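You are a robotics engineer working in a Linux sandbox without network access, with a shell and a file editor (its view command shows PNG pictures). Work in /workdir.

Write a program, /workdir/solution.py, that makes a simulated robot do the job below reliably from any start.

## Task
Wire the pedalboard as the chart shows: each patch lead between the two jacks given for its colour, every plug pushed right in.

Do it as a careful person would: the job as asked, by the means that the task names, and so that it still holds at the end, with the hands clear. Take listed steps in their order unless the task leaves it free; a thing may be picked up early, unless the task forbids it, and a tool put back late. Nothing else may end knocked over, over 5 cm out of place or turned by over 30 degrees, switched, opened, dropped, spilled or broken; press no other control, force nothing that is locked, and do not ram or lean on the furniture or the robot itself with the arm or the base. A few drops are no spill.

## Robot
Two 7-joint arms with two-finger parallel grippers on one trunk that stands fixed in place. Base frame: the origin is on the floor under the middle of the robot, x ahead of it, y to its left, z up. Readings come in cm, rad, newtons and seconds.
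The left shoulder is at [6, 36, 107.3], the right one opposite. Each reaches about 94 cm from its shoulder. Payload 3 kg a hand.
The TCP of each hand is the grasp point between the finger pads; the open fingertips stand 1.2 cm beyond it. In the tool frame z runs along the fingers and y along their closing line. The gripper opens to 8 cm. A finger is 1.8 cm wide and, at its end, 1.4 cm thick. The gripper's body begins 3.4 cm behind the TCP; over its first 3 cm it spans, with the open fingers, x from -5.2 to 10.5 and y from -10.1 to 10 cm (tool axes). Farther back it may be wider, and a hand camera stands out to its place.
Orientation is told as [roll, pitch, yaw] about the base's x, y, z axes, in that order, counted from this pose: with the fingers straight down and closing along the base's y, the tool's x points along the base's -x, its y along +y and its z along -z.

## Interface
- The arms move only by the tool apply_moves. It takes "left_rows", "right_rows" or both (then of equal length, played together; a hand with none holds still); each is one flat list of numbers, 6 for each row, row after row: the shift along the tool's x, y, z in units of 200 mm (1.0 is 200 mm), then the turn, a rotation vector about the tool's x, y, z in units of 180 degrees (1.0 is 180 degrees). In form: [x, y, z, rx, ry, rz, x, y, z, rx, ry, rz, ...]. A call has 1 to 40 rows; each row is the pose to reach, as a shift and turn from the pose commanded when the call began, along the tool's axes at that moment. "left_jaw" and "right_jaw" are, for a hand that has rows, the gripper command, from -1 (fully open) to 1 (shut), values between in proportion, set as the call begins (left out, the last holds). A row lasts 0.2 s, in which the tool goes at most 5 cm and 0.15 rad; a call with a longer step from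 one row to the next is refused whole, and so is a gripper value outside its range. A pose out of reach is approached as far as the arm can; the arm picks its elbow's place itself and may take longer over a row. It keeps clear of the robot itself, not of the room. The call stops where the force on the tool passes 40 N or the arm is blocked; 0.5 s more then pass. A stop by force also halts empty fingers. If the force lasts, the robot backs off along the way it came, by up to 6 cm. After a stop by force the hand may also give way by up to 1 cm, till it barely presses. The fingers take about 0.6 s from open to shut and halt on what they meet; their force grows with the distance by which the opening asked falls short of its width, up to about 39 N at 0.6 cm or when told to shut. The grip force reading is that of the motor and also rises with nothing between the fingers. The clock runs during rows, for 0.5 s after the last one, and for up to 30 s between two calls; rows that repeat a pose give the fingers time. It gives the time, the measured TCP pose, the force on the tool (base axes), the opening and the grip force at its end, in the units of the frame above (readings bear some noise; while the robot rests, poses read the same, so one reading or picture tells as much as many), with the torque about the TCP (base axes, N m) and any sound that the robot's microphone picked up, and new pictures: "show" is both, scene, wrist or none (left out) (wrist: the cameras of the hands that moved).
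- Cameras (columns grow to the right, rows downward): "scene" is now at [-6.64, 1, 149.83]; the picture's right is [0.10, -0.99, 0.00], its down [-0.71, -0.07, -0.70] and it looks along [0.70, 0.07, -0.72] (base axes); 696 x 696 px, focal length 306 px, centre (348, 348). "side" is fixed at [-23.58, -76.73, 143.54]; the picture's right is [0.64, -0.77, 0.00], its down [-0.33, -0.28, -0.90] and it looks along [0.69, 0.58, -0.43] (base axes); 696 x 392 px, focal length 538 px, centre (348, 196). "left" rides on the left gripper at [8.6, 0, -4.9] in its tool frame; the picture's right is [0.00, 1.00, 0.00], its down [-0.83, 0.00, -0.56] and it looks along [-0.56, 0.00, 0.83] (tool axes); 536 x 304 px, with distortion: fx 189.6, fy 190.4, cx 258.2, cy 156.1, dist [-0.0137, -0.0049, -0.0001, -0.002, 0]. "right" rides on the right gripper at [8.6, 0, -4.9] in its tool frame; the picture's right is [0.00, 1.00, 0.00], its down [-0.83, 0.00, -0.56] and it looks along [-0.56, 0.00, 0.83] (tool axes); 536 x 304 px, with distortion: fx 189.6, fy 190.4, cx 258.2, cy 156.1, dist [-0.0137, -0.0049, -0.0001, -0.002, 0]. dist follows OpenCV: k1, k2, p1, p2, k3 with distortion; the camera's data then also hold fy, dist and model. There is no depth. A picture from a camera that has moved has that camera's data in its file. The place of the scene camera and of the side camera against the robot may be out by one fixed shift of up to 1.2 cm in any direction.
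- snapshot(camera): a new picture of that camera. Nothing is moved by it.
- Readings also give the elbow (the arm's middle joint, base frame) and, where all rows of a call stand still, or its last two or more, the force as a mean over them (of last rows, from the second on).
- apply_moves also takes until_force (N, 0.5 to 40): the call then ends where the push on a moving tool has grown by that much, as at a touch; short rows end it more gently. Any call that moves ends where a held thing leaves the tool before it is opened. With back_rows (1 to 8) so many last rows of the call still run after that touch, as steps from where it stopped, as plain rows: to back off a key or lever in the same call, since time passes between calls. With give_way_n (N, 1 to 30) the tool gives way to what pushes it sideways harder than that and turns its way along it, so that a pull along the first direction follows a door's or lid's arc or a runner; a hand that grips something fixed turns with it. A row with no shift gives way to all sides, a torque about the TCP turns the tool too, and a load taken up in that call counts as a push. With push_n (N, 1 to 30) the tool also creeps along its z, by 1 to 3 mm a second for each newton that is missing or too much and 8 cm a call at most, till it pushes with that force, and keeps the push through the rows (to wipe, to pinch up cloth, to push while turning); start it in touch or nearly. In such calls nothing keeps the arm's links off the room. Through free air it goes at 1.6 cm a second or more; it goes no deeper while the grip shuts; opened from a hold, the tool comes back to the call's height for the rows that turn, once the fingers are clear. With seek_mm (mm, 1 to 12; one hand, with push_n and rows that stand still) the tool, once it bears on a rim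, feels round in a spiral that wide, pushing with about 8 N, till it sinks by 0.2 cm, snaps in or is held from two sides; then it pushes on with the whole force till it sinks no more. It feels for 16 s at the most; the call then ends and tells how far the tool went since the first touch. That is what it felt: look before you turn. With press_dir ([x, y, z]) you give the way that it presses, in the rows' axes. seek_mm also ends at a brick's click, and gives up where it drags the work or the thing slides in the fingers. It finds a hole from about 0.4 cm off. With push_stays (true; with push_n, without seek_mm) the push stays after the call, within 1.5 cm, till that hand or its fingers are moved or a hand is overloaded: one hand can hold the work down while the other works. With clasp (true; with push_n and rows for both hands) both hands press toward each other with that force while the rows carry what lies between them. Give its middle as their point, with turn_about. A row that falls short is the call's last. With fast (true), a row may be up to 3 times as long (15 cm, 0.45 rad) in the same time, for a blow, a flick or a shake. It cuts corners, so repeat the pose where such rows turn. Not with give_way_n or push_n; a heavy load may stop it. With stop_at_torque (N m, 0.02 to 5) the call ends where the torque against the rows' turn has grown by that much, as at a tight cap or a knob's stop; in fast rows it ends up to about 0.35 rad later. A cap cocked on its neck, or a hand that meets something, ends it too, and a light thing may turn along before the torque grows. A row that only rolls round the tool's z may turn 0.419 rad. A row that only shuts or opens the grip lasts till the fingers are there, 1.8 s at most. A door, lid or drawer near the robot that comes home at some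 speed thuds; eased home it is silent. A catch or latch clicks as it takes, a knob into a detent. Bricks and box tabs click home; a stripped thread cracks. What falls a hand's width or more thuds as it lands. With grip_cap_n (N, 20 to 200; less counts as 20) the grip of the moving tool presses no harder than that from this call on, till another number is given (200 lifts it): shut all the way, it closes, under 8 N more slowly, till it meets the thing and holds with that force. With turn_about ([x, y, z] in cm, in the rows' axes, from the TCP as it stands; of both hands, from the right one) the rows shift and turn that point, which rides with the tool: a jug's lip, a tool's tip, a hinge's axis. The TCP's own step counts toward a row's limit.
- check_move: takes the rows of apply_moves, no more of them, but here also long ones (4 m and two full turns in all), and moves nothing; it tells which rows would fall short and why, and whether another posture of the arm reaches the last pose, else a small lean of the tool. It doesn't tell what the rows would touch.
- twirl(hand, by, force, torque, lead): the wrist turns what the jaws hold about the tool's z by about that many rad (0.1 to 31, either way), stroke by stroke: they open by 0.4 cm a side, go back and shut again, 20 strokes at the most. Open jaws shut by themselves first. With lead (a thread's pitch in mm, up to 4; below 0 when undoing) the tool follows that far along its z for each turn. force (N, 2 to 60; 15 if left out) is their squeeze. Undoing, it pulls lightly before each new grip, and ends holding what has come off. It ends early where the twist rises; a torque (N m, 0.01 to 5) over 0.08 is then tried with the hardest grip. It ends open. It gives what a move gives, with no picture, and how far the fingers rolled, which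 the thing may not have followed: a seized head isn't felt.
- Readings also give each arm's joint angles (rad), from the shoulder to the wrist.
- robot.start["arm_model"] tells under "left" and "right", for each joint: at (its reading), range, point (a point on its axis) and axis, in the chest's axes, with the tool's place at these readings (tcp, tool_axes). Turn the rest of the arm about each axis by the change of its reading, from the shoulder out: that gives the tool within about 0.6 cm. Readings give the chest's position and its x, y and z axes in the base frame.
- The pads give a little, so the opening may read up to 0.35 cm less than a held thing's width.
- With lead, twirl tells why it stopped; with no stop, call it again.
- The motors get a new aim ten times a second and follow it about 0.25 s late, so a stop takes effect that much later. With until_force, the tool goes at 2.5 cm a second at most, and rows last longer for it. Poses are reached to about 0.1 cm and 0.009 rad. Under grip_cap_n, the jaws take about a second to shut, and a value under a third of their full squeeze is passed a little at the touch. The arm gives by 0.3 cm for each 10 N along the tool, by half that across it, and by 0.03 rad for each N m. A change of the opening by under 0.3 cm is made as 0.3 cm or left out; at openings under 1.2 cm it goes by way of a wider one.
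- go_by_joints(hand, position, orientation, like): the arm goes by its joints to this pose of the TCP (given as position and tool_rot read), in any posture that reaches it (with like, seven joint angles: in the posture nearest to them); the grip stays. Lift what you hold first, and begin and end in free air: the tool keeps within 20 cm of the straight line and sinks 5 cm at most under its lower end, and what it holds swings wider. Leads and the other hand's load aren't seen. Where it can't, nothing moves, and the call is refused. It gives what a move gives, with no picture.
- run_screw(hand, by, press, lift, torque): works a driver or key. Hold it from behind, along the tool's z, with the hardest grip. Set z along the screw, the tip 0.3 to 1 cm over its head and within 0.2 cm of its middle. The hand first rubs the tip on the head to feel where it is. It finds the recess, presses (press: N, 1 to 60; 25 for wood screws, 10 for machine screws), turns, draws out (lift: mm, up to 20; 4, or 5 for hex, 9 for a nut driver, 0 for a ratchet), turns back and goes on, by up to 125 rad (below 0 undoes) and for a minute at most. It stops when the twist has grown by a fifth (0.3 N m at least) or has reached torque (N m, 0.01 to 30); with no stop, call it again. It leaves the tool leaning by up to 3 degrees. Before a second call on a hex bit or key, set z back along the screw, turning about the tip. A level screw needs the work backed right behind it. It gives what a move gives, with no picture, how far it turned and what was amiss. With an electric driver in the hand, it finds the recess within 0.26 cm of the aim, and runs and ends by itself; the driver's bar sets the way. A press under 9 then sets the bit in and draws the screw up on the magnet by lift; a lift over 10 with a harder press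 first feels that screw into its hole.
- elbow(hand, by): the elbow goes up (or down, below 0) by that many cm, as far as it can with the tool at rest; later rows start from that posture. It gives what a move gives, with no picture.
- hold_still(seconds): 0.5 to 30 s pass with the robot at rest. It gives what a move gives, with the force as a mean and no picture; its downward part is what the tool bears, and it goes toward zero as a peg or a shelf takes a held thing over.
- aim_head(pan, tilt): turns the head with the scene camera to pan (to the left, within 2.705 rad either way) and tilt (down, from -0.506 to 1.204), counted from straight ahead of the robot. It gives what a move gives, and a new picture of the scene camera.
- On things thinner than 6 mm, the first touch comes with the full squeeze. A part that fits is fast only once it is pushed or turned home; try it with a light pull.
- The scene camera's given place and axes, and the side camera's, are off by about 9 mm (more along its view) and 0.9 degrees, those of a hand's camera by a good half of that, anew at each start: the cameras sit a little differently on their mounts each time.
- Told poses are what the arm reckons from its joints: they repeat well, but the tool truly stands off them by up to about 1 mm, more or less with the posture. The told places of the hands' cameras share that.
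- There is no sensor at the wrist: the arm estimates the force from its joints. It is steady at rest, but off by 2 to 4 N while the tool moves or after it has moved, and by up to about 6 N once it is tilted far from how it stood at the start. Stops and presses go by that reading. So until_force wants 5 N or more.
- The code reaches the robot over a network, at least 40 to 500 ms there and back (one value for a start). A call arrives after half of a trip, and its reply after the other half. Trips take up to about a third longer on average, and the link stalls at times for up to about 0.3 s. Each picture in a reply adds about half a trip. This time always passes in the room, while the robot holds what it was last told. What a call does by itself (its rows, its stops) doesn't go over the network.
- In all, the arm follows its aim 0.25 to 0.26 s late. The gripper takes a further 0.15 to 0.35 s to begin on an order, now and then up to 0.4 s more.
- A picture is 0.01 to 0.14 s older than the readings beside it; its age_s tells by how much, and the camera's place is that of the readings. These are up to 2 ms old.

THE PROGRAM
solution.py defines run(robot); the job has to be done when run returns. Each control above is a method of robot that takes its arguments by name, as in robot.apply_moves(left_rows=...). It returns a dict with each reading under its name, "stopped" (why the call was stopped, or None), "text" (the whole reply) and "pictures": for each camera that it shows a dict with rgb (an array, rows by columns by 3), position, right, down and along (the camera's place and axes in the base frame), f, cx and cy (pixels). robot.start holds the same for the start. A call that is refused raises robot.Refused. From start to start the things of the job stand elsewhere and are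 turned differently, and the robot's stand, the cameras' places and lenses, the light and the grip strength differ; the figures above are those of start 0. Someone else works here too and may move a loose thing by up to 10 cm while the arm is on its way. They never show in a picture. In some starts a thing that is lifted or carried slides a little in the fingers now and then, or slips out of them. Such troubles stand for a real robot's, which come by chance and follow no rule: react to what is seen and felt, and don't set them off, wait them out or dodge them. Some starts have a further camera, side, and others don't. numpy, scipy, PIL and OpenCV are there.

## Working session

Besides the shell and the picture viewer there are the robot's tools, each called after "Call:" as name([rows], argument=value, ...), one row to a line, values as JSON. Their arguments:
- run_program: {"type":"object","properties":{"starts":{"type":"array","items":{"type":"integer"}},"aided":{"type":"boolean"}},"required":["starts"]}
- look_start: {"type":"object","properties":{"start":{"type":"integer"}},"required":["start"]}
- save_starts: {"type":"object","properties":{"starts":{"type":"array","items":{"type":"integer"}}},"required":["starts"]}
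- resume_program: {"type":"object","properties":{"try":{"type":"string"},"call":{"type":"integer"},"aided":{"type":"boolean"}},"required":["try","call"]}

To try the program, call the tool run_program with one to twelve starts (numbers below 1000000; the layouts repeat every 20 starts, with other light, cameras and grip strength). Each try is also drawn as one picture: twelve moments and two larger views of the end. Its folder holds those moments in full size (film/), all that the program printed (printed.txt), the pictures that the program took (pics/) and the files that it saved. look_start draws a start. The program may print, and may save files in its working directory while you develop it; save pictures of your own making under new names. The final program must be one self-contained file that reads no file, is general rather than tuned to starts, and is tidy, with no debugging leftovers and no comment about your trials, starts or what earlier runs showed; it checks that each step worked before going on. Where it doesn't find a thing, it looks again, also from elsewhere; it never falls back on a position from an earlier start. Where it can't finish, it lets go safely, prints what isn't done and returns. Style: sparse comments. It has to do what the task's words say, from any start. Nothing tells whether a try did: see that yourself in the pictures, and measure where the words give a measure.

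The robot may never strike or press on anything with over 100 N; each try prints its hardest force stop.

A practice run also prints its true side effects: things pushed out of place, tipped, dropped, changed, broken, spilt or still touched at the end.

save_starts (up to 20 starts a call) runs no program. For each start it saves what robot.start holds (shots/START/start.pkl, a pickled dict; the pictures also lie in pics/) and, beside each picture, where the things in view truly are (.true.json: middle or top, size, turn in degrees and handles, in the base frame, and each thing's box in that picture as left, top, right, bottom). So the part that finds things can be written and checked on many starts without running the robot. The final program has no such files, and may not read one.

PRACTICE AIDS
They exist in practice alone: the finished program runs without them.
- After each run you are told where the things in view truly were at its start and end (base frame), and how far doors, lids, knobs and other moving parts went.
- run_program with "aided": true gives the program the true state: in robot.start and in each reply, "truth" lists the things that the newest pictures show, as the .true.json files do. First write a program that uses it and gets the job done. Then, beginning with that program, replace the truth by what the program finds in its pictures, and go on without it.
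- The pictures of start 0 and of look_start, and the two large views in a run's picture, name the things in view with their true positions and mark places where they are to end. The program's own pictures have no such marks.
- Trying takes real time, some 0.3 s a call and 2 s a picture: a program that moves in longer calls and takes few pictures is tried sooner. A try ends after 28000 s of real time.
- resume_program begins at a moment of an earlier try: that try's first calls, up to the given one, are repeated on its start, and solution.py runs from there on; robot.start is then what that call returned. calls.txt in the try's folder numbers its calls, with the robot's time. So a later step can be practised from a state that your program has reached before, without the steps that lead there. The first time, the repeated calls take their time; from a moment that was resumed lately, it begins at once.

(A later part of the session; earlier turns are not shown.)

```bash
cd /workdir; cat src/b_see.py; cat build.py
```

```text
# Hue (degrees), hue tolerance and full strength of each colour in log-chroma space.
TINTS = {"red": (35, 14, 0.85), "yellow": (81, 14, 0.8), "green": (158, 24, 0.5),
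         "teal": (202, 24, 0.55), "blue": (243, 22, 0.65), "purple": (304, 28, 0.42)}
LEADS = ("red", "yellow", "green", "blue", "white")


def chroma(rgb):
    r, g, b = np.moveaxis(np.log(rgb + 10), -1, 0)
    return (r - g) / 2 ** 0.5 + 1j * (r + g - 2 * b) / 6 ** 0.5


def tint(rgb, colour):
    hue, tolerance, full = TINTS[colour]
    c = chroma(rgb)
    off = wrap(np.angle(c, deg=True) - hue) / tolerance
    floor = 0.55 if colour == "yellow" else 0.35  # wood is a pale yellow
    return (np.clip((abs(c) / full - floor) / (1 - floor), 0, 1) * np.exp(-off ** 4)).astype(np.float32)


def box(x, y, z):
    return grid(x, y, z).astype(float)


def rod(start, end, radius):
    a = np.linspace(0, 2 * np.pi, 16, endpoint=False)
    return np.array([[x, radius * np.cos(t), radius * np.sin(t)] for x in (start, end) for t in a])


# A model lists convex parts: the map that each shows in, its weight, its corners and what hides it.
PEDAL_MODEL = [(c, 1 / 3, box((0, 11.6), (y - 3.55, y + 3.55), (-2.0, 2.6)), [])
               for c, y in zip(PEDALS, PEDAL_Y) if c in TINTS]

# The chart's frame lies in the middle box of its diagram, with x up the sheet and z out of it.
CHART_LEAN = 20
CHART_Y = 8.0 * np.arange(2, -3, -1)
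CHART_MODEL = [(c, 1 / 3, box((-2.95, 2.95), (y - 3.35, y + 3.35), (0,)), [])
               for c, y in zip(PEDALS, CHART_Y) if c in TINTS]
CHART_BULK = np.array([[x, y, z] for x, z in ((-8.3, -22), (8, -22), (2.5, 7), (8, 7)) for y in (-21, 21)])

# A plug's frame lies in the middle of its coloured body, with x toward the tip.
PLUG_RADIUS = 0.7
PLUG_SHOULDER = 1.45
PLUG_TIP = 4.5
BODY = rod(-PLUG_SHOULDER, PLUG_SHOULDER, PLUG_RADIUS)
RELIEF = rod(-2.25, -PLUG_SHOULDER, 0.38)
CABLE = rod(-3.8, -2.25, 0.22)
PLUG_MODEL = [("body", 0.6, BODY, [RELIEF]), ("dark", 0.25, RELIEF, [CABLE]), ("body", 0.15, CABLE, [])]


def level_grid(centre, reach, step):
    x, y = span(reach[0], step), span(reach[1], step)
    return centre + np.stack(np.broadcast_arrays(x[:, None], y[None, :], 0.0), -1)


def outline(view, parts, plane):
    """Mask of convex parts as the camera sees them on a level grid."""
    mask = np.zeros(plane.shape[:2], np.uint8)
    corner, step = plane[0, 0], plane[0, 1, 1] - plane[0, 0, 1]
    for part in parts:
        d = part - view.eye
        flat = view.eye + d * (corner[2] - view.eye[2]) / np.minimum(d[:, 2:], -0.5)
        hull = cv2.convexHull(((flat - corner)[:, 1::-1] / step).astype(np.float32))
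        cv2.fillConvexPoly(mask, np.round(hull * 16).astype(np.int32), 1, shift=4)
    return mask


def search(view, model, maps, centre, reach, yaws, step, size, rim):
    """Score a model's silhouette round centre; gives the places, their scores and best yaws."""
    plane = level_grid(centre, np.add(reach, size), step)
    window = level_grid(centre, size, step)
    images = maps(view, plane, step)
    disc = cv2.getStructuringElement(cv2.MORPH_ELLIPSE, (2 * round(rim / step) + 1,) * 2)
    scores = []
    for yaw in yaws:
        pose, score = np.r_[centre, yaw], 0
        for name, weight, part, hidden in model:
            inside = outline(view, [place(pose, part)], window)
            inside &= 1 - outline(view, [place(pose, p) for p in hidden], window)
            around = cv2.dilate(inside, disc) - inside
            kernel = inside / max(inside.sum(), 1) - around / max(around.sum(), 1)
            score = score + weight * cv2.matchTemplate(images[name], kernel.astype(np.float32), cv2.TM_CCORR)
        scores.append(score)
    rows, columns = scores[0].shape
    places = plane[len(window) // 2:, window.shape[1] // 2:][:rows, :columns]
    return places, np.max(scores, 0), np.asarray(yaws)[np.argmax(scores, 0)]


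def best_of(places, scores, yaws):
    k = np.unravel_index(scores.argmax(), scores.shape)
    return float(scores[k]), np.r_[places[k], yaws[k]]


def find_row(view, model, centre, reach, heights, yaws, step, hidden=()):
    """Score and pose of the pedals, or of their boxes on the chart."""
    tints = {part[0]: tint(view.rgb, part[0]) for part in model}

    def maps(view, plane, _):
        usable = 1 - outline(view, hidden, plane)
        return {c: view.sample(image, plane) * usable for c, image in tints.items()}

    def best(centre, reach, heights, yaws, step):
        found = []
        for z in heights:
            along = view.eye + (centre - view.eye) * (z - view.eye[2]) / (centre[2] - view.eye[2])
            found.append(best_of(*search(view, model, maps, along, reach, yaws, step, (30, 32), 1.6)))
        return max(found, key=lambda f: f[0])

    _, pose = best(np.asarray(centre, float), reach, heights, yaws, step)
    rise = (heights[1] - heights[0]) * span(0.67, 0.33) if len(heights) > 1 else np.zeros(1)
    return best(pose[:3], (3, 3), pose[2] + rise, pose[3] + span(3, 1.5), step / 2)


def plug_maps(colour, hidden):
    def maps(view, plane, step):
        rgb = view.sample(view.rgb, plane)
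        usable = view.shows(plane) & view.clear_of_fingers(plane)
        usable &= outline(view, hidden, plane) == 0
        light = np.log(rgb.max(-1) + 10)
        shrink = step / 0.3
        small = cv2.resize(np.where(usable, light, np.median(light)), None, fx=shrink, fy=shrink,
                           interpolation=cv2.INTER_AREA)
        ground = cv2.medianBlur((small * 45).astype(np.uint8), 15) / np.float32(45)
        ground = cv2.resize(ground, light.shape[::-1])
        pale = np.clip(1.6 - abs(chroma(rgb)) / 0.15, 0, 1)
        if colour == "white":
            body = np.clip((light - ground) / 0.2, 0, 1) * pale
        else:
            body = tint(rgb, colour)
        dark = np.clip((ground - light - 0.3) / 0.6, 0, 1)
        return {"body": (body * usable).astype(np.float32), "dark": (dark * usable).astype(np.float32)}
    return maps


def fit_plug(view, colour, pose, hidden=(), reach=0.9):
    return best_of(*search(view, PLUG_MODEL, plug_maps(colour, hidden), pose[:3], (reach, reach),
                           pose[3] + span(15, 3), 0.05, (4.6, 4.6), 0.45))


def find_plugs(view, colour, centre, reach, hidden=(), count=3):
    """The likeliest plugs of a colour that lie level round centre, as (score, pose), best first."""
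    places, scores, yaws = search(view, PLUG_MODEL, plug_maps(colour, hidden), centre, reach,
                                  np.arange(-180, 180, 15), 0.15, (4.6, 4.6), 0.45)
    fits = []
    for _ in range(count):
        score, pose = best_of(places, scores, yaws)
        if score < 0.15:
            break
        scores[np.linalg.norm(places - pose[:3], axis=-1) < 1.3] = 0
        fits += [fit_plug(view, colour, pose + (0, 0, 0, flip), hidden) for flip in (0, 180)]
    found = []
    for score, pose in sorted(fits, key=lambda f: -f[0]):
        if not any((abs(local(other, pose[:3])[:2]) < (4.5, 1.2)).all() for _, other in found):
            found.append((score, np.r_[pose[:3], wrap(pose[3])]))
    return found


def face_patch(view, image, pose, point, half, step=0.04):
    y, z = span(half[0], step), span(half[1], step)
    points = place(pose, point + np.stack(np.broadcast_arrays(0.0, y[None, :], z[:, None]), -1))
    return points, view.sample(image, points)


def match_face(view, image, pose, point, template, reach, mask=None, step=0.04):
    """Correlation and pixel of a template's best fit on the pedals' fronts near point."""
    half = (np.array(template.shape[::-1]) - 1) // 2
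    points, patch = face_patch(view, image, pose, point, half * step + reach)
    fit = np.nan_to_num(cv2.matchTemplate(patch, template, cv2.TM_CCOEFF_NORMED, mask=mask), posinf=0, neginf=0)
    row, column = np.unravel_index(fit.argmax(), fit.shape)
    if not (0 < row < fit.shape[0] - 1 and 0 < column < fit.shape[1] - 1):
        return 0.0, None
    return float(fit[row, column]), view.project(points[row + half[1], column + half[0]])


RADII = np.hypot(*np.meshgrid(span(0.48, 0.04), span(0.48, 0.04)))
HOLE = np.clip((RADII - 0.30) / 0.08, 0, 1).astype(np.float32)
HOLE_MASK = (RADII < 0.48).astype(np.float32)
LABEL = np.array([0.0, 0.0, 1.65])
LABEL_SIZE = (1.6, 0.72)


def sight_jacks(view, pose, jacks, reach, labels=None):
    """Pairs of a pedalboard point and its pixel: the holes of the jacks and the print above them."""
    grey, pairs = view.rgb.sum(2), []
    for k, jack in enumerate(JACKS):
        wanted = [(jack, HOLE, HOLE_MASK, 0.8)] if k in jacks else []
        if labels and k in labels:
            wanted.append((jack + LABEL, labels[k], None, 0.8))
        for point, template, mask, least in wanted:
            at = place(pose, point)
            facing = -local(pose, view.eye)[0] / np.linalg.norm(at - view.eye)
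            if view.shows(at, 12) and facing > 0.5 and view.clear_of_fingers(at):
                score, pixel = match_face(view, grey, pose, point, template, reach, mask)
                if score > least:
                    pairs.append((point, pixel))
    return pairs


def sight_seat(view, pose, k, colour):
    """How far a plug of this colour stands out of jack k, judged by its rear face; None if none shows there."""
    gaps, angles = np.arange(-0.6, 3.0, 0.04), np.radians(span(60, 10))
    centres = JACKS[k] - np.outer(2 * PLUG_SHOULDER + gaps, (1, 0, 0))
    arc = np.c_[0 * angles, np.sin(angles), np.cos(angles)]
    rgb = view.rgb
    ring, relief = (view.sample(rgb, place(pose, centres[:, None] + radius * arc)) for radius in (0.5, 0.32))
    contrast = np.log((ring.max(-1) + 10) / (relief.max(-1) + 10)).mean(1)
    shade = ring.mean(1)
    contrast[abs(chroma(shade)) > 0.2 if colour == "white" else tint(shade, colour) < 0.25] = 0
    DBG.log("seat?", k, colour, gaps[contrast.argmax()], contrast.max())  #D
    return gaps[contrast.argmax()] if contrast.max() > 0.3 else None


def find_chart(view, centre, reach, depths, yaw, hidden):
    """Score and pose of the chart, and the two jacks of each colour (None if they can't be read)."""
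    frame = turn("z", yaw) @ turn("y", CHART_LEAN - 90)
    flat = View(view.picture, gain=view.gain, fingers=None if view.fingers is None else view.fingers @ frame)
    flat.eye, flat.axes = view.eye @ frame, frame.T @ view.axes
    centre = centre @ frame
    score, pose = find_row(flat, CHART_MODEL, centre, reach, centre[2] + depths, [0.0], 0.5,
                           [part @ frame for part in hidden])
    return score, np.r_[frame @ pose[:3], yaw], read_chart(flat, pose)


def read_chart(view, pose):
    """Sort the ports of the diagram by the colour of the line that leaves each."""
    rgb, ends = view.rgb, {c: [] for c in LEADS}
    for k in range(len(JACKS)):
        port = (-3.8, CHART_Y[k // 2] + (-1.58 if k % 2 else 1.58), 0)
        points = place(pose, level_grid(np.array(port), (0.4, 0.9), 0.1))
        if not (view.shows(points).all() and view.clear_of_fingers(points).all()):
            return None
        stub = view.sample(rgb, points).mean(0)
        c = chroma(stub) - chroma(stub[stub.sum(1).argmax()])
        c = c[abs(c).argmax()]
        if abs(c) > 0.14:
            ends[min(LEADS[:4], key=lambda n: abs(wrap(np.angle(c, deg=True) - TINTS[n][0])))].append(k)
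        elif stub.sum(1).min() < 0.92 * stub.sum(1).max():
            ends["white"].append(k)
    return ends if all(len(pair) == 2 for pair in ends.values()) else None


def fit_pose(residuals, start, spread):
    """Robust fit to pixel residuals, near start; gives the values and which pixels agree."""
    def scaled(x):
        return np.r_[residuals(x).ravel() / 0.4, (x - start) / spread]

    x = least_squares(scaled, start, loss="soft_l1", x_scale=spread).x
    return x, np.linalg.norm(residuals(x), axis=1) < 1.5


def colours_agree(view, pose):
    """Whether the pedals in sight have the colours that they should have at this pose."""
    rgb = view.rgb
    for colour, y in zip(PEDALS, PEDAL_Y):
        points = place(pose, grid((0.0,), y + span(3, 0.5), (0.8, 2.4)))
        points = points[view.shows(points) & view.clear_of_fingers(points)][None]
        if points.shape[1] > 16:
            front = view.sample(rgb, points)
            share = {c: (tint(front, c) > 0.25).mean() for c in PEDALS if c in TINTS}
            if share.pop(colour, 1) < 0.25 or max(share.values()) > 0.6:
                return False
    return True
import sys,re
final='final' in sys.argv
parts=['a_base','b_see']+([] if final else ['dbg'])+['c_arm','d_job']+[a for a in sys.argv[1:] if a!='final']
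s=''.join(open(f'/workdir/src/{p}.py').read() for p in parts)
if final: s=''.join(l for l in s.splitlines(True) if not l.rstrip().endswith('#D'))
open('/workdir/solution.py','w').write(s)
compile(s,'solution.py','exec');print(len(s.splitlines()),'lines')
```

```bash
cd /workdir; cat dev/sumry.py dev/land.py dev/moved.py dev/lg.py dev/pc.py; ls runs/028_start16; python3 dev/sumry.py 028 | head -120
```

```text
import sys,re,glob,numpy as np
def nums(s): return [float(x) for x in re.findall(r'-?\d+\.?\d*(?:e-?\d+)?',s)]
for d in sorted(glob.glob(f'/workdir/runs/{sys.argv[1]}*')):
    print('==',d.split('/')[-1]);cur='';ped=None
    def flush():
        global cur
        if cur: print(cur)
        cur=''
    for l in open(d+'/log.txt'):
        w=l.split()
        if w[1]=='survey': ped=np.array(nums(l[l.index('['):l.index(']')]))
        if w[1]=='track': ped2=np.array(nums(l[l.index('['):l.index(']')]));cur+=' ped%s'%np.round(ped2-ped,1)[[0,1,3]].tolist() if np.abs(ped2-ped).max()>0.45 else '';ped=ped2
        if w[1]=='PLAN':
            flush();p=nums(l[l.index('['):l.index(']')]);rest=l[l.index(']')+1:].split()
            cur=f'{float(w[0]):4.0f} {w[2][0]}{w[3][0]}{rest[0]} ({p[0]-ped[0]:.0f},{p[1]-ped[1]:.0f},{p[3]:.0f})'+(' UNPLUG' if rest[2]=='UNPLUG' else '')
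        if w[1]=='fit': sk=w[w.index('skew')+1]
        if w[1]=='lane': cur+=' H'
        if w[1]=='put': p=nums(l[l.index('['):]);cur+=f' put({p[0]-ped[0]:.0f},{p[1]-ped[1]:.0f})'
        if 'inhand' in l:
            h=nums(l[l.index('inhand'):]) 
            if 'close_on<pick' in l: cur+=f' s{sk}'
            elif 'close_on<regrip' in l: cur+=' REGRIP'
            elif ' insert' in l: cur+=f' h({h[0]:.1f},{h[2]:.1f},{h[3]:.0f})'
        if w[1]=='push': mf=0;n=0;last=float(w[3])
        if w[1]=='twist': 
            q=nums(l[l.index('['):]);mf=max(mf,-q[3]);last=q[0];n+=1
        if w[1]=='IN': cur+=f' n{n} F{mf:.0f} e{last:.1f}'+('' if w[4]=='True' else ' NOSNAP')
        if w[1]=='seat?' and (float(w[4])>0.25 or float(w[5])<0.45): cur+=f' seat{w[2]}:{w[4]}/{w[5]}'
        if w[1]=='TROUBLE': cur+=' TROUBLE '+' '.join(w[2:10]);flush()
    flush()
import sys,re,glob,numpy as np,ast
def nums(s): return [float(x) for x in re.findall(r'-?\d+\.?\d*(?:e-?\d+)?',s)]
for d in sorted(glob.glob(f'/workdir/runs/{sys.argv[1]}*')):
    cur=None;out=[]
    for l in open(d+'/log.txt'):
        w=l.split()
        if w[1] in('survey','track'): ped=np.array(nums(l[l.index('['):l.index(']')]))
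        if w[1]=='lane': col=w[2];lane=float(w[4]);cur=col[0]
        if w[1] in('hang','graze'):
            T=[t for t in ast.literal_eval(l[l.index('['):]) if t[0]==col[0] and t[1][2]<100]
            if T: B=np.array(T[0][1]);cur+=f' {w[1][0]}({B[0]-ped[0]:.0f},{B[1]-ped[1]-lane:.0f},t{T[0][2]})'
        if w[1]=='spot' and cur:
            n=nums(l[l.index('['):].replace('float64',''))
            out.append(cur+(f' >({n[1]-ped[0]:.0f},{n[2]-ped[1]-lane:.0f},{n[4]:.0f})' if n else ' NONE'));cur=None
    print(d.split('start')[1],' | '.join(out))
import pickle,sys,glob,numpy as np
# changes in true plug poses between pictures
for d in sorted(glob.glob(f'/workdir/runs/{sys.argv[1]}*')):
    P=pickle.load(open(d+'/log.pkl','rb'));last={};print('==',d[-12:])
    t1=float(sys.argv[2]) if len(sys.argv)>2 else 1e9
    for i,(tag,side,_,_,r) in enumerate(P):
        if r['clock']>t1: break
        for c in ('yellow','green','red','white','blue'):
            T=[t for t in r.get('truth',[]) if t['name']==c+' jack plug' and t['centre'][2]<78]
            if len(T)!=2: continue
            now=sorted((tuple(t['centre'][:2])+((t['turn_deg'] if 'turn_deg' in t else t.get('turn',t.get('yaw')))+90,) for t in T),key=lambda v:v[1])
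            if c in last and np.abs(np.array(now)-last[c])[:,:2].max()>0.25: print(int(r['clock']),i,tag[:10],c,last[c].tolist(),'->',now)
            last[c]=np.array(now)
import sys,re
run=sys.argv[1];a,b=float(sys.argv[2]),float(sys.argv[3]);pat=sys.argv[4] if len(sys.argv)>4 else '.'
for l in open(f'/workdir/runs/{run}/log.txt'):
    t=float(l.split()[0])
    if a<=t<=b and re.search(pat,l): print(re.sub(r'\[ ','[',re.sub(r' +',' ',l.rstrip().replace('array','').replace('<_run_code','').replace('np.float64','')))[:190])
import pickle,sys,numpy as np,cv2
# usage: pc.py run:idx,idx run:idx ...
ims=[]
for a in sys.argv[1:]:
    run,idx=a.split(':');L=pickle.load(open(f'/workdir/runs/{run}/log.pkl','rb'))
    for i in map(int,idx.split(',')):
        tag,side,m,g,r=L[i];im=np.clip(r['pictures'][side]['rgb']*1.25,0,255).astype(np.uint8)[::-1,::-1].copy()
        cv2.putText(im,f'{run[4:]} {i} {tag[:12]} {side[0]}',(4,14),0,0.5,(0,255,255));ims.append(im)
while len(ims)%3: ims.append(np.zeros_like(ims[0]))
cv2.imwrite('/workdir/v/pc.png',np.vstack([np.hstack(ims[i:i+3]) for i in range(0,len(ims),3)])[...,::-1])
calls.txt
film
film.png
log.pkl
log.txt
pics
printed.txt
solution.py
== 028_start16
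  54 yr2 (6,-33,0) s0 put(-5,-33)
  91 yl2 (-5,-33,3) s0 H h(1.2,-1.2,90) n3 F6 e0.1
 160 yl1 (-11,-1,-78) s0 h(1.3,-0.9,90) n5 F12 e0.3
 223 rr4 (6,-44,0) s0 put(-5,-33)
 264 rl4 (-5,-32,21) s0 H h(1.2,-0.8,90) n3 F7 e0.2
 334 rl0 (-6,-9,-36) s30 h(1.4,-1.0,91) n4 F10 e0.1
 392 wr7 (5,-51,0) s0 put(-8,-37)
 434 wl5 (-8,-37,0) TROUBLE the white plug is not where it was
 443 wl5 (-8,-37,0) TROUBLE the white plug is not where it was
 452 wr7 (-1,-53,-12) s0 put(-8,-37)
 499 wl5 (-8,-37,0) TROUBLE something lies beside the white plug
 536 gr9 (5,-40,0) s0 H h(1.2,-0.9,90) n6 F8 e0.3
 625 gl6 (-11,-30,-81) s0 h(1.3,-0.8,90) n6 F10 e0.2
 693 br8 (5,-58,0) s0 H h(1.3,-0.8,91) n4 F11 e0.1
 776 bl3 (-6,-32,-42) s10 h(1.2,-1.0,90) n3 F6 e0.1
== 028_start2
  58 yl2 (6,-33,0) s0 H h(1.3,-0.9,93) n4 F8 e0.2
 128 yl1 (-7,0,-51) s30 h(1.4,-0.8,90) n3 F6 e-0.0
 179 rr4 (6,-44,0) s0 put(3,-33)
 215 rl4 (3,-33,18) s0 H h(1.3,-0.7,96) n9 F9 e0.5
 304 rl0 (-7,-8,-33) s20 h(1.3,-0.8,90) n4 F10 e0.4
 360 wr7 (6,-51,0) s0 put(-6,-45)
 395 wl5 (-6,-45,12) s0 H h(1.3,-0.7,97) TROUBLE the white plug did not go into its
 put(-8,-3)
 471 wl5 (-9,-12,-33) s0 H h(1.2,-0.8,90) n3 F7 e0.0
 539 wl7 (-8,-14,-60) s30 h(1.2,-0.8,90) n3 F6 e0.3
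 591 gr9 (5,-40,0) s0 H h(1.2,-0.8,94) n7 F11 e0.5
 680 gl6 (-7,-34,-51) s0 h(1.2,-0.8,90) n4 F9 e0.3
 734 br8 (5,-62,0) s0 H h(1.2,-0.8,90) n6 F12 e0.4
 819 bl3 (-12,-34,-72) s0 h(1.1,-0.7,90) n7 F9 e0.6
== 028_start3
  60 yl2 (6,-33,0) s0 H h(1.3,-0.8,90) n8 F13 e0.7
 150 yl1 (-6,0,-48) s30 h(1.5,-0.9,90) n9 F13 e0.7
 222 rl4 (5,-44,0) s0 H h(1.3,-0.8,90) n4 F7 e0.3
 301 rl0 (-7,-8,-39) s30 h(1.3,-0.9,94) n13 F14 e1.1 NOSNAP ped[0.3, 0.1, -0.7] REGRIP
 413 wr7 (5,-51,0) s0 put(0,-48)
 452 wl5 (0,-48,3) s0 H h(1.3,-0.8,90) n4 F7 e0.2
 531 wl7 (-8,-13,-42) s10 h(1.3,-0.9,90) n4 F8 e0.3
 588 gr9 (5,-40,0) s0 H h(1.2,-0.8,90) n6 F9 e0.6
 676 gl6 (-11,-33,-69) s0 h(1.3,-0.8,90) n3 F6 e0.0
 730 br8 (5,-62,0) s0 H h(1.2,-0.8,90) n4 F9 e0.5
 816 bl3 (-9,-32,-60) s0 h(1.3,-0.8,92) n10 F16 e0.8 NOSNAP seat3:0.4/0.77 REGRIP
== 028_start9
  57 yl2 (6,-33,0) s0 H h(1.4,-0.9,90) n3 F10 e0.0
 128 yl1 (-6,-1,-48) s30 h(1.5,-0.8,89) n7 F10 e0.1
 196 rr4 (6,-44,3) s0 put(-3,-44)
 233 rl4 (-3,-44,-3) s10 H h(1.3,-0.8,90) n8 F14 e0.4
 320 rl0 (-8,-9,-39) s20 h(1.4,-0.8,90) n3 F8 e0.0
 373 wr7 (5,-51,0) s0 put(-3,-45)
 412 wl5 (-3,-45,15) s0 H h(1.3,-0.8,90) n5 F10 e0.3
 490 wl7 (-10,-12,-39) s10 h(1.3,-0.8,91) n4 F12 e0.2
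 540 gl9 (5,-37,0) s0 H h(1.3,-1.0,90) n8 F14 e0.5
 626 gl6 (-12,-33,-42) s0 h(1.3,-0.8,90) n4 F10 e0.2
 684 br8 (5,-58,0) s0 put(-6,-49)
 723 bl8 (-6,-49,30) s0 H h(1.3,-0.7,90) n4 F11 e0.1
 795 bl3 (-6,-32,-39) s10 h(1.2,-0.8,90) n2 F3 e0.1
```

```bash
cd /workdir; python3 dev/lg.py 028_start16 385 540; python3 dev/pc.py 028_start16:46,47,48,49,50,51,52,53,54
```

```text
 385.1 . park<table_view l [42.05 47.99 107.91] [-0.3 0.1 0. ] [2.2 -0.3 1.1] 2.25
 387.8 . go<table_view r [62.02 -38.24 98.91] [0. 0.4 0. ] [0.4 1.6 -1.2] 8.0 q[-0.1, 0.1, 0.0, 2.1, -0.0, 0.9, -0.0]
 390.3 . go<table_view r [82.11 -28.36 89.68] [0. 0.1 0. ] [-2.1 0.7 -1.8] 8.0 q[0.1, 0.9, 0.0, 1.2, -0.0, 1.1, 0.1]
 392.2 . table_view<hunt r [82.2 -28.16 89.68] [0. 0.1 0. ] [-1.7 0.1 -2.1] 8.0 pic45
 392.2 spot white [(0.8, ([82.71, -28.03, 76.68, 0. ])), (0.76, ([82.76, -31.53, 76.68, 0. ])), (0.33, ([88.06, -21.18, 76.68, 90. ]))]
 392.2 spot blue [(0.78, ([82.71, -35.13, 76.68, 0. ])), (0.76, ([82.71, -38.63, 76.68, -3. ]))]
 392.2 PLAN white right [82.71 -28.03 76.68 0. ] 7 0 False
 396.0 . go<pick r [82.45 -28.05 88.74] [0. -15.2 -0.1] [-1.9 0.7 -0.5] 8.0 q[0.1, 0.8, 0.0, 1.5, -0.1, 0.6, 0.1]
 398.4 . pick r [82.44 -28.03 81.55] [0. -14.7 -0.1] [-1.6 0.7 -1.4] 2.08 pic46
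 398.4 fit white 0.78 [82.71 -28.03 76.68 0. ] skew 0 open 2.1
 399.7 . close_on<pick r [82.56 -28.02 79.43] [0. -15.2 -0.1] [-1.5 0.4 -1.9] 2.08
 401.8 . close_on<pick r [82.33 -28.04 77.44] [0. -15.2 -0.1] [-1.8 -0.4 -2.1] 2.08
 403.8 . grip<close_on r [82.36 -28.04 77.44] [0. -15. 0.3] [-1.8 -1.2 -1.5] 1.26
 404.6 . close_on<pick r [82.36 -28.04 77.44] [0. -15. 0.3] [-1.7 -1.3 -1.4] 1.26 pic47 inhand [1.44 0.03 -0.84] tilt 90
 404.6 held Hold(colour='white', tilt=(14.954198452914486), drop=(0.7601075987614081)) 1.26
 404.6 put [68.98 -13.58 76.68]
 412.2 . put_down<work r [68.79 -13.56 79.43] [0. -14.8 -0.2] [-2.1 -0.8 -2.5] 1.26
 414.2 . put_down<work r [68.74 -13.56 77.71] [0.1 -15. 0.3] [-2.7 -0.8 2. ] 1.26
 416.7 . grip<put_down r [68.73 -13.54 77.74] [0.1 -15. 0.3] [-2. 0.2 -2.8] 2.35
 418.2 . shift<put_down r [68.77 -13.53 78.88] [0.1 -15. 0.3] [-1. -0.6 -2.3] 2.35 q[0.5, 0.7, -0.1, 1.9, -0.1, 0.3, 0.4]
 420.4 . grip<release r [68.77 -13.53 78.87] [0.1 -15. 0.3] [-1. -0.6 -2. ] 8.0
 421.9 . shift<release r [68.71 -13.54 82.37] [0.1 -15. 0.3] [-1.9 -1.1 -3.7] 8.0 q[0.5, 0.6, -0.1, 1.9, -0.1, 0.3, 0.4]
 423.5 . park<table_view r [68.71 -13.57 88.89] [0.1 -15. 0.3] [-1.8 0.5 -0.9] 8.0
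 425.5 . go<park r [55.38 -30.81 98.47] [0. -7.7 0.2] [-1.3 1.4 -2.9] 8.0 q[0.1, -0.1, 0.0, 2.5, -0.0, 0.6, 0.1]
 427.2 . go<park r [42.01 -48. 107.97] [0.2 0. 0.1] [0.4 1.1 -1.9] 8.0 q[-0.3, -0.5, -0.0, 2.6, -0.0, 1.1, -0.3]
 428.1 . park<table_view r [42.01 -47.98 107.98] [-0.3 0. 0.1] [0.2 0.7 -2. ] 8.0
 430.1 . go<table_view l [53.29 15.94 98.75] [-0.2 0.1 -0.1] [0.8 2. -0.8] 2.25 q[0.3, 0.0, 0.1, 2.3, 0.0, 0.8, 0.4]
 433.1 . go<table_view l [64.6 -15.96 89.69] [-0.1 0.2 0. ] [0.3 1.1 0.3] 2.25 q[0.7, 1.0, 0.0, 1.0, -0.0, 1.2, 0.7]
 434.1 . table_view<hunt l [64.59 -15.89 89.63] [-0.1 -0.4 0. ] [0.6 1. 0.4] 2.25 pic48
 434.1 spot white [(0.61, ([76.36, -30.18, 76.68, -12. ])), (0.34, ([80.26, -36.68, 76.68, 150. ]))]
 434.1 spot blue [(0.66, ([82.56, -38.68, 76.68, -3. ])), (0.62, ([82.56, -35.18, 76.68, -3. ]))]
 434.1 PLAN white left [68.98 -13.58 76.68 0.01] 5 0 True
 437.2 . go<pick l [68.72 -13.6 88.86] [-0.2 -14.9 0.2] [0. 0.9 1.6] 2.25 q[0.7, 0.9, -0.1, 1.2, -0.1, 0.8, 0.8]
 438.8 . pick l [68.74 -13.52 81.49] [-0.1 -15.3 -0.3] [1.1 1.1 1.4] 2.85 pic49
 438.8 fit white 0.37 [69.48 -12.13 76.68 15.01] skew 0 open 2.9
 438.8 TROUBLE the white plug is not where it was
 440.7 . table_view<hunt l [68.74 -13.59 88.9 ] [-0.1 -15.3 -0.3] [1.6 0.2 1.1] 2.85
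 442.2 . go<table_view l [63. -18.11 89.72] [-0.1 -0.2 -0.1] [-0.1 0.5 1. ] 2.85 q[0.7, 1.0, 0.0, 1.0, -0.0, 1.2, 0.8]
 443.2 . table_view<hunt l [63.02 -17.99 89.69] [-0.2 0.3 -0.1] [-0.3 0.6 0.5] 2.85 pic50
 443.2 spot white [(0.6, ([76.31, -30.13, 76.68, -12. ])), (0.35, ([81.11, -36.73, 76.68, 156. ])), (0.19, ([81.81, -33.03, 76.68, 135. ]))]
 443.2 spot blue [(0.63, ([82.51, -38.63, 76.68, -3. ])), (0.6, ([82.46, -35.18, 76.68, -3. ]))]
 443.2 PLAN white left [68.98 -13.58 76.68 0.01] 5 0 True
 446.2 . go<pick l [68.75 -13.59 88.91] [-0.2 -14.9 -0.1] [2.5 -2.6 1.1] 2.85 q[0.7, 0.9, -0.1, 1.2, -0.1, 0.8, 0.8]
 447.9 . pick l [68.7 -13.53 81.41] [0.1 -15. 0.2] [1.4 -1.1 2.9] 2.85 pic51
 447.9 fit white 0.38 [69.48 -12.13 76.68 15.01] skew 0 open 2.9
 447.9 TROUBLE the white plug is not where it was
 449.8 . table_view<hunt l [68.71 -13.53 88.84] [0. -15. 0.2] [2.6 -1.7 -1.1] 2.85
 451.1 . go<table_view l [63. -18.02 89.66] [-0.2 -0.2 -0.2] [2.2 -0.6 0.5] 2.85 q[0.7, 1.0, 0.0, 1.0, -0.0, 1.2, 0.8]
 452.2 . table_view<hunt l [62.98 -18.04 89.71] [0.3 0.4 0.3] [2.1 0.8 0.1] 2.85 pic52
 452.2 spot white [(0.62, ([76.31, -30.13, 76.68, -12. ])), (0.37, ([79.51, -35.98, 76.68, -150. ])), (0.2, ([81.71, -33.08, 76.68, 138. ]))]
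 452.2 spot blue [(0.63, ([82.56, -38.63, 76.68, -3. ])), (0.6, ([82.51, -35.18, 76.68, -3. ]))]
 452.2 PLAN white right [76.31 -30.13 76.68 -12. ] 7 0 False
 456.7 . go<park l [52.47 14.99 98.91] [0. 0.2 0.2] [2.3 -0.6 1.4] 2.85 q[0.5, -0.0, -0.0, 2.3, 0.0, 0.8, 0.4]
 459.5 . go<park l [42.05 47.99 108. ] [0.1 -0.1 0. ] [2.6 -1.4 0.7] 2.85 q[-0.3, -0.5, -0.0, 2.6, -0.0, 1.1, -0.3]
 461.1 . park<pick l [41.99 48. 107.99] [0.1 -0.1 0. ] [3. -1.1 0.7] 2.85
 463.8 . go<pick r [76.07 -30.06 88.93] [-0.2 -14.8 -12.1] [-1. 0.9 -2.6] 8.0 q[0.1, 0.6, -0.0, 1.8, -0.1, 0.5, 0.4]
 465.4 . pick r [76.1 -30.07 81.4 ] [-0.1 -15.1 -12.1] [-1.6 0.6 -2.5] 2.94 pic53
 465.4 fit white 0.77 [76.36 -30.08 76.68 -9. ] skew 0 open 2.9
 466.7 . close_on<pick r [76.11 -30.02 79.32] [0.4 -15. -9. ] [-1.6 -0.9 -0.8] 2.94
 468.8 . close_on<pick r [76.16 -30.05 77.48] [-0.1 -15.1 -8.9] [-1.1 -0.4 -0.6] 2.94
 470.8 . grip<close_on r [76.16 -30.05 77.48] [-0.1 -15.1 -8.9] [-0.7 -0.3 -0.6] 1.27
 471.7 . close_on<pick r [76.16 -30.05 77.48] [-0.1 -15.1 -8.9] [-0.5 -0.3 -0.6] 1.27 pic54 inhand [1.15 0.03 -0.88] tilt 90
 471.7 held Hold(colour='white', tilt=(15.068790011940655), drop=(0.8001075987614144)) 1.27
 471.7 put [68.98 -13.58 76.68]
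 478.2 . put_down<work r [68.7 -13.57 79.49] [0.2 -15.1 -0.3] [-0.5 0.1 -0.4] 1.27
 479.9 . put_down<work r [68.74 -13.59 78.89] [0.2 -15.1 0.3] [-1. 0.2 0.6] 1.27 stopped in row 5 (right hand): the force on the tool changed
 481.9 . grip<put_down r [68.73 -13.6 78.84] [0.2 -15.1 0.3] [-0.5 0.4 -0.9] 2.37
 483.4 . shift<put_down r [68.7 -13.59 80.21] [0.2 -15.1 0.3] [-1. 0. -2.5] 2.37 q[0.4, 0.7, -0.1, 1.9, -0.2, 0.3, 0.5]
 485.8 . grip<release r [68.73 -13.61 80.25] [-0.2 -15.1 0.4] [0.1 0.1 -2.2] 8.0
 487.3 . shift<release r [68.71 -13.63 83.74] [-0.2 -15.1 0.4] [-1. 1.3 -2.9] 8.0 q[0.4, 0.6, -0.0, 1.9, -0.2, 0.4, 0.5]
 488.5 . park<table_view r [68.61 -13.58 88.83] [-0.2 -15.1 0.4] [-0.8 -0.2 -2.6] 8.0
 490.5 . go<park r [55.31 -30.83 98.41] [0. -7.5 0.2] [-0.1 0.4 -0.6] 8.0 q[0.2, -0.1, -0.1, 2.5, -0.0, 0.6, 0.1]
 492.1 . go<park r [42. -47.98 108.01] [0. -0.2 -0.1] [-1. -0.2 -2.1] 8.0 q[-0.3, -0.5, -0.0, 2.6, -0.0, 1.1, -0.3]
 492.9 . park<table_view r [42.03 -47.98 108. ] [-0.1 0. -0.1] [-0.8 0. -2.1] 8.0
 495.1 . go<table_view l [51.45 14.83 98.83] [0.2 -0.1 -0.1] [1.7 1.6 -0.5] 2.85 q[0.4, -0.0, 0.0, 2.3, -0.0, 0.8, 0.4]
 498.0 . go<table_view l [60.99 -18.31 89.6 ] [0.2 0. 0. ] [1.7 2. 0.2] 2.85 q[0.8, 0.9, 0.0, 1.1, -0.0, 1.1, 0.8]
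 499.1 . table_view<hunt l [60.97 -18.15 89.76] [-0.4 0. 0. ] [1.1 0.6 -0.1] 2.85 pic55
 499.1 spot white [(0.38, ([79.91, -35.98, 76.68, -165. ])), (0.34, ([81.61, -36.83, 76.68, 156. ]))]
 499.1 spot blue [(0.61, ([82.56, -38.63, 76.68, -3. ])), (0.37, ([81.11, -34.98, 76.68, -24. ]))]
 499.1 PLAN white left [68.98 -13.58 76.68 0.01] 5 0 True
 502.1 . go<pick l [68.76 -13.54 88.9 ] [0.2 -14.8 -0.2] [1. 0.2 1. ] 2.85 q[0.7, 0.9, -0.0, 1.2, -0.2, 0.8, 0.8]
 503.8 . pick l [68.73 -13.65 81.4 ] [-0.3 -15.2 -0.1] [1.9 1.1 3. ] 2.85 pic56
 503.8 fit white 0.77 [68.93 -13.88 76.68 -14.99] skew 0 open 2.9
 505.7 . pick<work l [68.62 -13.78 81.52] [0.2 -15.2 -14.7] [1.1 0.1 -0.4] 2.85 pic57
 505.7 fit white 0.75 [68.88 -13.93 76.68 -14.99] skew 0 open 2.9
 507.0 . close_on<pick l [68.72 -13.92 79.31] [0.1 -14.9 -15.2] [1.1 2. 0.3] 2.85
 508.7 . close_on<pick l [68.7 -13.97 78.78] [-0.3 -14.9 -15.1] [2.1 1. 1.1] 2.85 stopped in row 5 (left hand): the force on the tool changed
 509.8 . shift<close_on l [68.65 -13.82 83.73] [-0.1 -14.8 -15.1] [1.1 0.6 1.2] 2.85 q[0.7, 1.0, 0.0, 1.2, -0.2, 0.7, 0.6]
 509.8 TROUBLE something lies beside the white plug
 511.0 . table_view<hunt l [68.66 -13.78 88.89] [-0.1 -14.9 -15.1] [2.7 0.1 0.1] 2.85
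 512.3 . go<table_view l [61.3 -18.25 89.73] [0.1 -0.1 0.1] [1.2 0.9 -0.8] 2.85 q[0.8, 0.9, 0.0, 1.1, -0.0, 1.1, 0.8]
 513.4 . table_view<hunt l [61.26 -18.25 89.69] [0.1 -0.1 0. ] [1.4 0.4 -0.2] 2.85 pic58
 513.4 spot white [(0.37, ([79.81, -35.98, 76.68, -162. ]))]
 516.9 . go<park l [51.6 14.96 98.85] [0.1 -0.1 0. ] [1.4 -1.1 -0.9] 2.85 q[0.5, -0.0, -0.1, 2.3, -0.0, 0.8, 0.4]
 519.1 . go<park l [41.98 48.01 108.01] [0.1 -0.1 0. ] [1.1 -0.1 -0.1] 2.85 q[-0.3, -0.5, -0.0, 2.6, -0.0, 1.1, -0.3]
 520.0 . park<table_view l [41.99 47.98 108.02] [0.2 -0.1 0. ] [1.1 -0.1 0.1] 2.85
 523.2 . go<table_view r [69.93 -29.72 93.66] [-0.1 0. -0.1] [-0.6 0.2 -1. ] 8.0 q[0.1, 0.4, 0.0, 1.8, -0.0, 0.9, 0.1]
 525.0 . table_view<hunt r [69.93 -29.72 93.68] [-0.1 0. -0.1] [-0.8 0.1 -0.8] 8.0 pic59
 525.0 spot white [(0.8, ([68.49, -15.73, 76.68, -18. ])), (0.76, ([68.79, -13.73, 76.68, -12. ])), (0.38, ([61.89, -16.73, 76.68, -84. ]))]
 527.2 . go<table_view r [69.95 -43.75 93.7 ] [-0.1 0. -0.2] [0. 1.2 -1.9] 8.0 q[-0.1, 0.4, -0.0, 1.8, 0.0, 0.9, -0.1]
 528.3 . table_view<hunt r [69.97 -43.76 93.71] [-0.1 0. 0.4] [-0.5 0.8 -1.1] 8.0 pic60
 528.3 spot white [(0.37, ([61.89, -29.78, 76.68, 90. ])), (0.19, ([85.74, -55.78, 76.68, 96. ]))]
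 530.6 . go<table_view r [69.96 -15.65 93.65] [-0.2 0. 0.1] [-0.1 1.1 -1.3] 8.0 q[0.3, 0.5, 0.0, 1.7, -0.0, 0.9, 0.3]
 531.6 . table_view<hunt r [69.93 -15.78 93.67] [0. 0. 0.2] [-0.4 1.3 -1.1] 8.0 pic61
 531.6 spot white [(0.79, ([68.78, -13.88, 76.68, -15. ])), (0.79, ([68.48, -15.78, 76.68, -18. ])), (0.52, ([61.88, -9.43, 76.68, 90. ]))]
 534.5 . go<table_view r [81.3 -22.68 89.69] [0. 0. 0.2] [-0.1 0.6 -1.1] 8.0 q[0.2, 0.9, -0.0, 1.2, 0.0, 1.1, 0.2]
 535.5 . table_view<hunt r [81.19 -22.79 89.69] [0. 0. -0.3] [-0.8 1.2 -1.2] 8.0 pic62
 535.5 spot green [(0.78, ([82.71, -13.58, 76.68, 3. ])), (0.78, ([82.71, -17.08, 76.68, 0. ]))]
 535.5 PLAN green right [82.71 -17.08 76.68 0. ] 9 0 True
 537.9 . go<pick r [82.44 -17.07 88.92] [0. -14.8 0. ] [0.5 0.5 -2.3] 8.0 q[0.3, 0.8, -0.0, 1.4, -0.1, 0.7, 0.3]
 539.5 . pick r [82.54 -17.1 81.37] [0. -15.3 0. ] [-1.4 0.3 -1.7] 2.15 pic63
 539.5 fit green 0.76 [82.71 -17.08 76.68 0. ] skew 0 open 2.1
```

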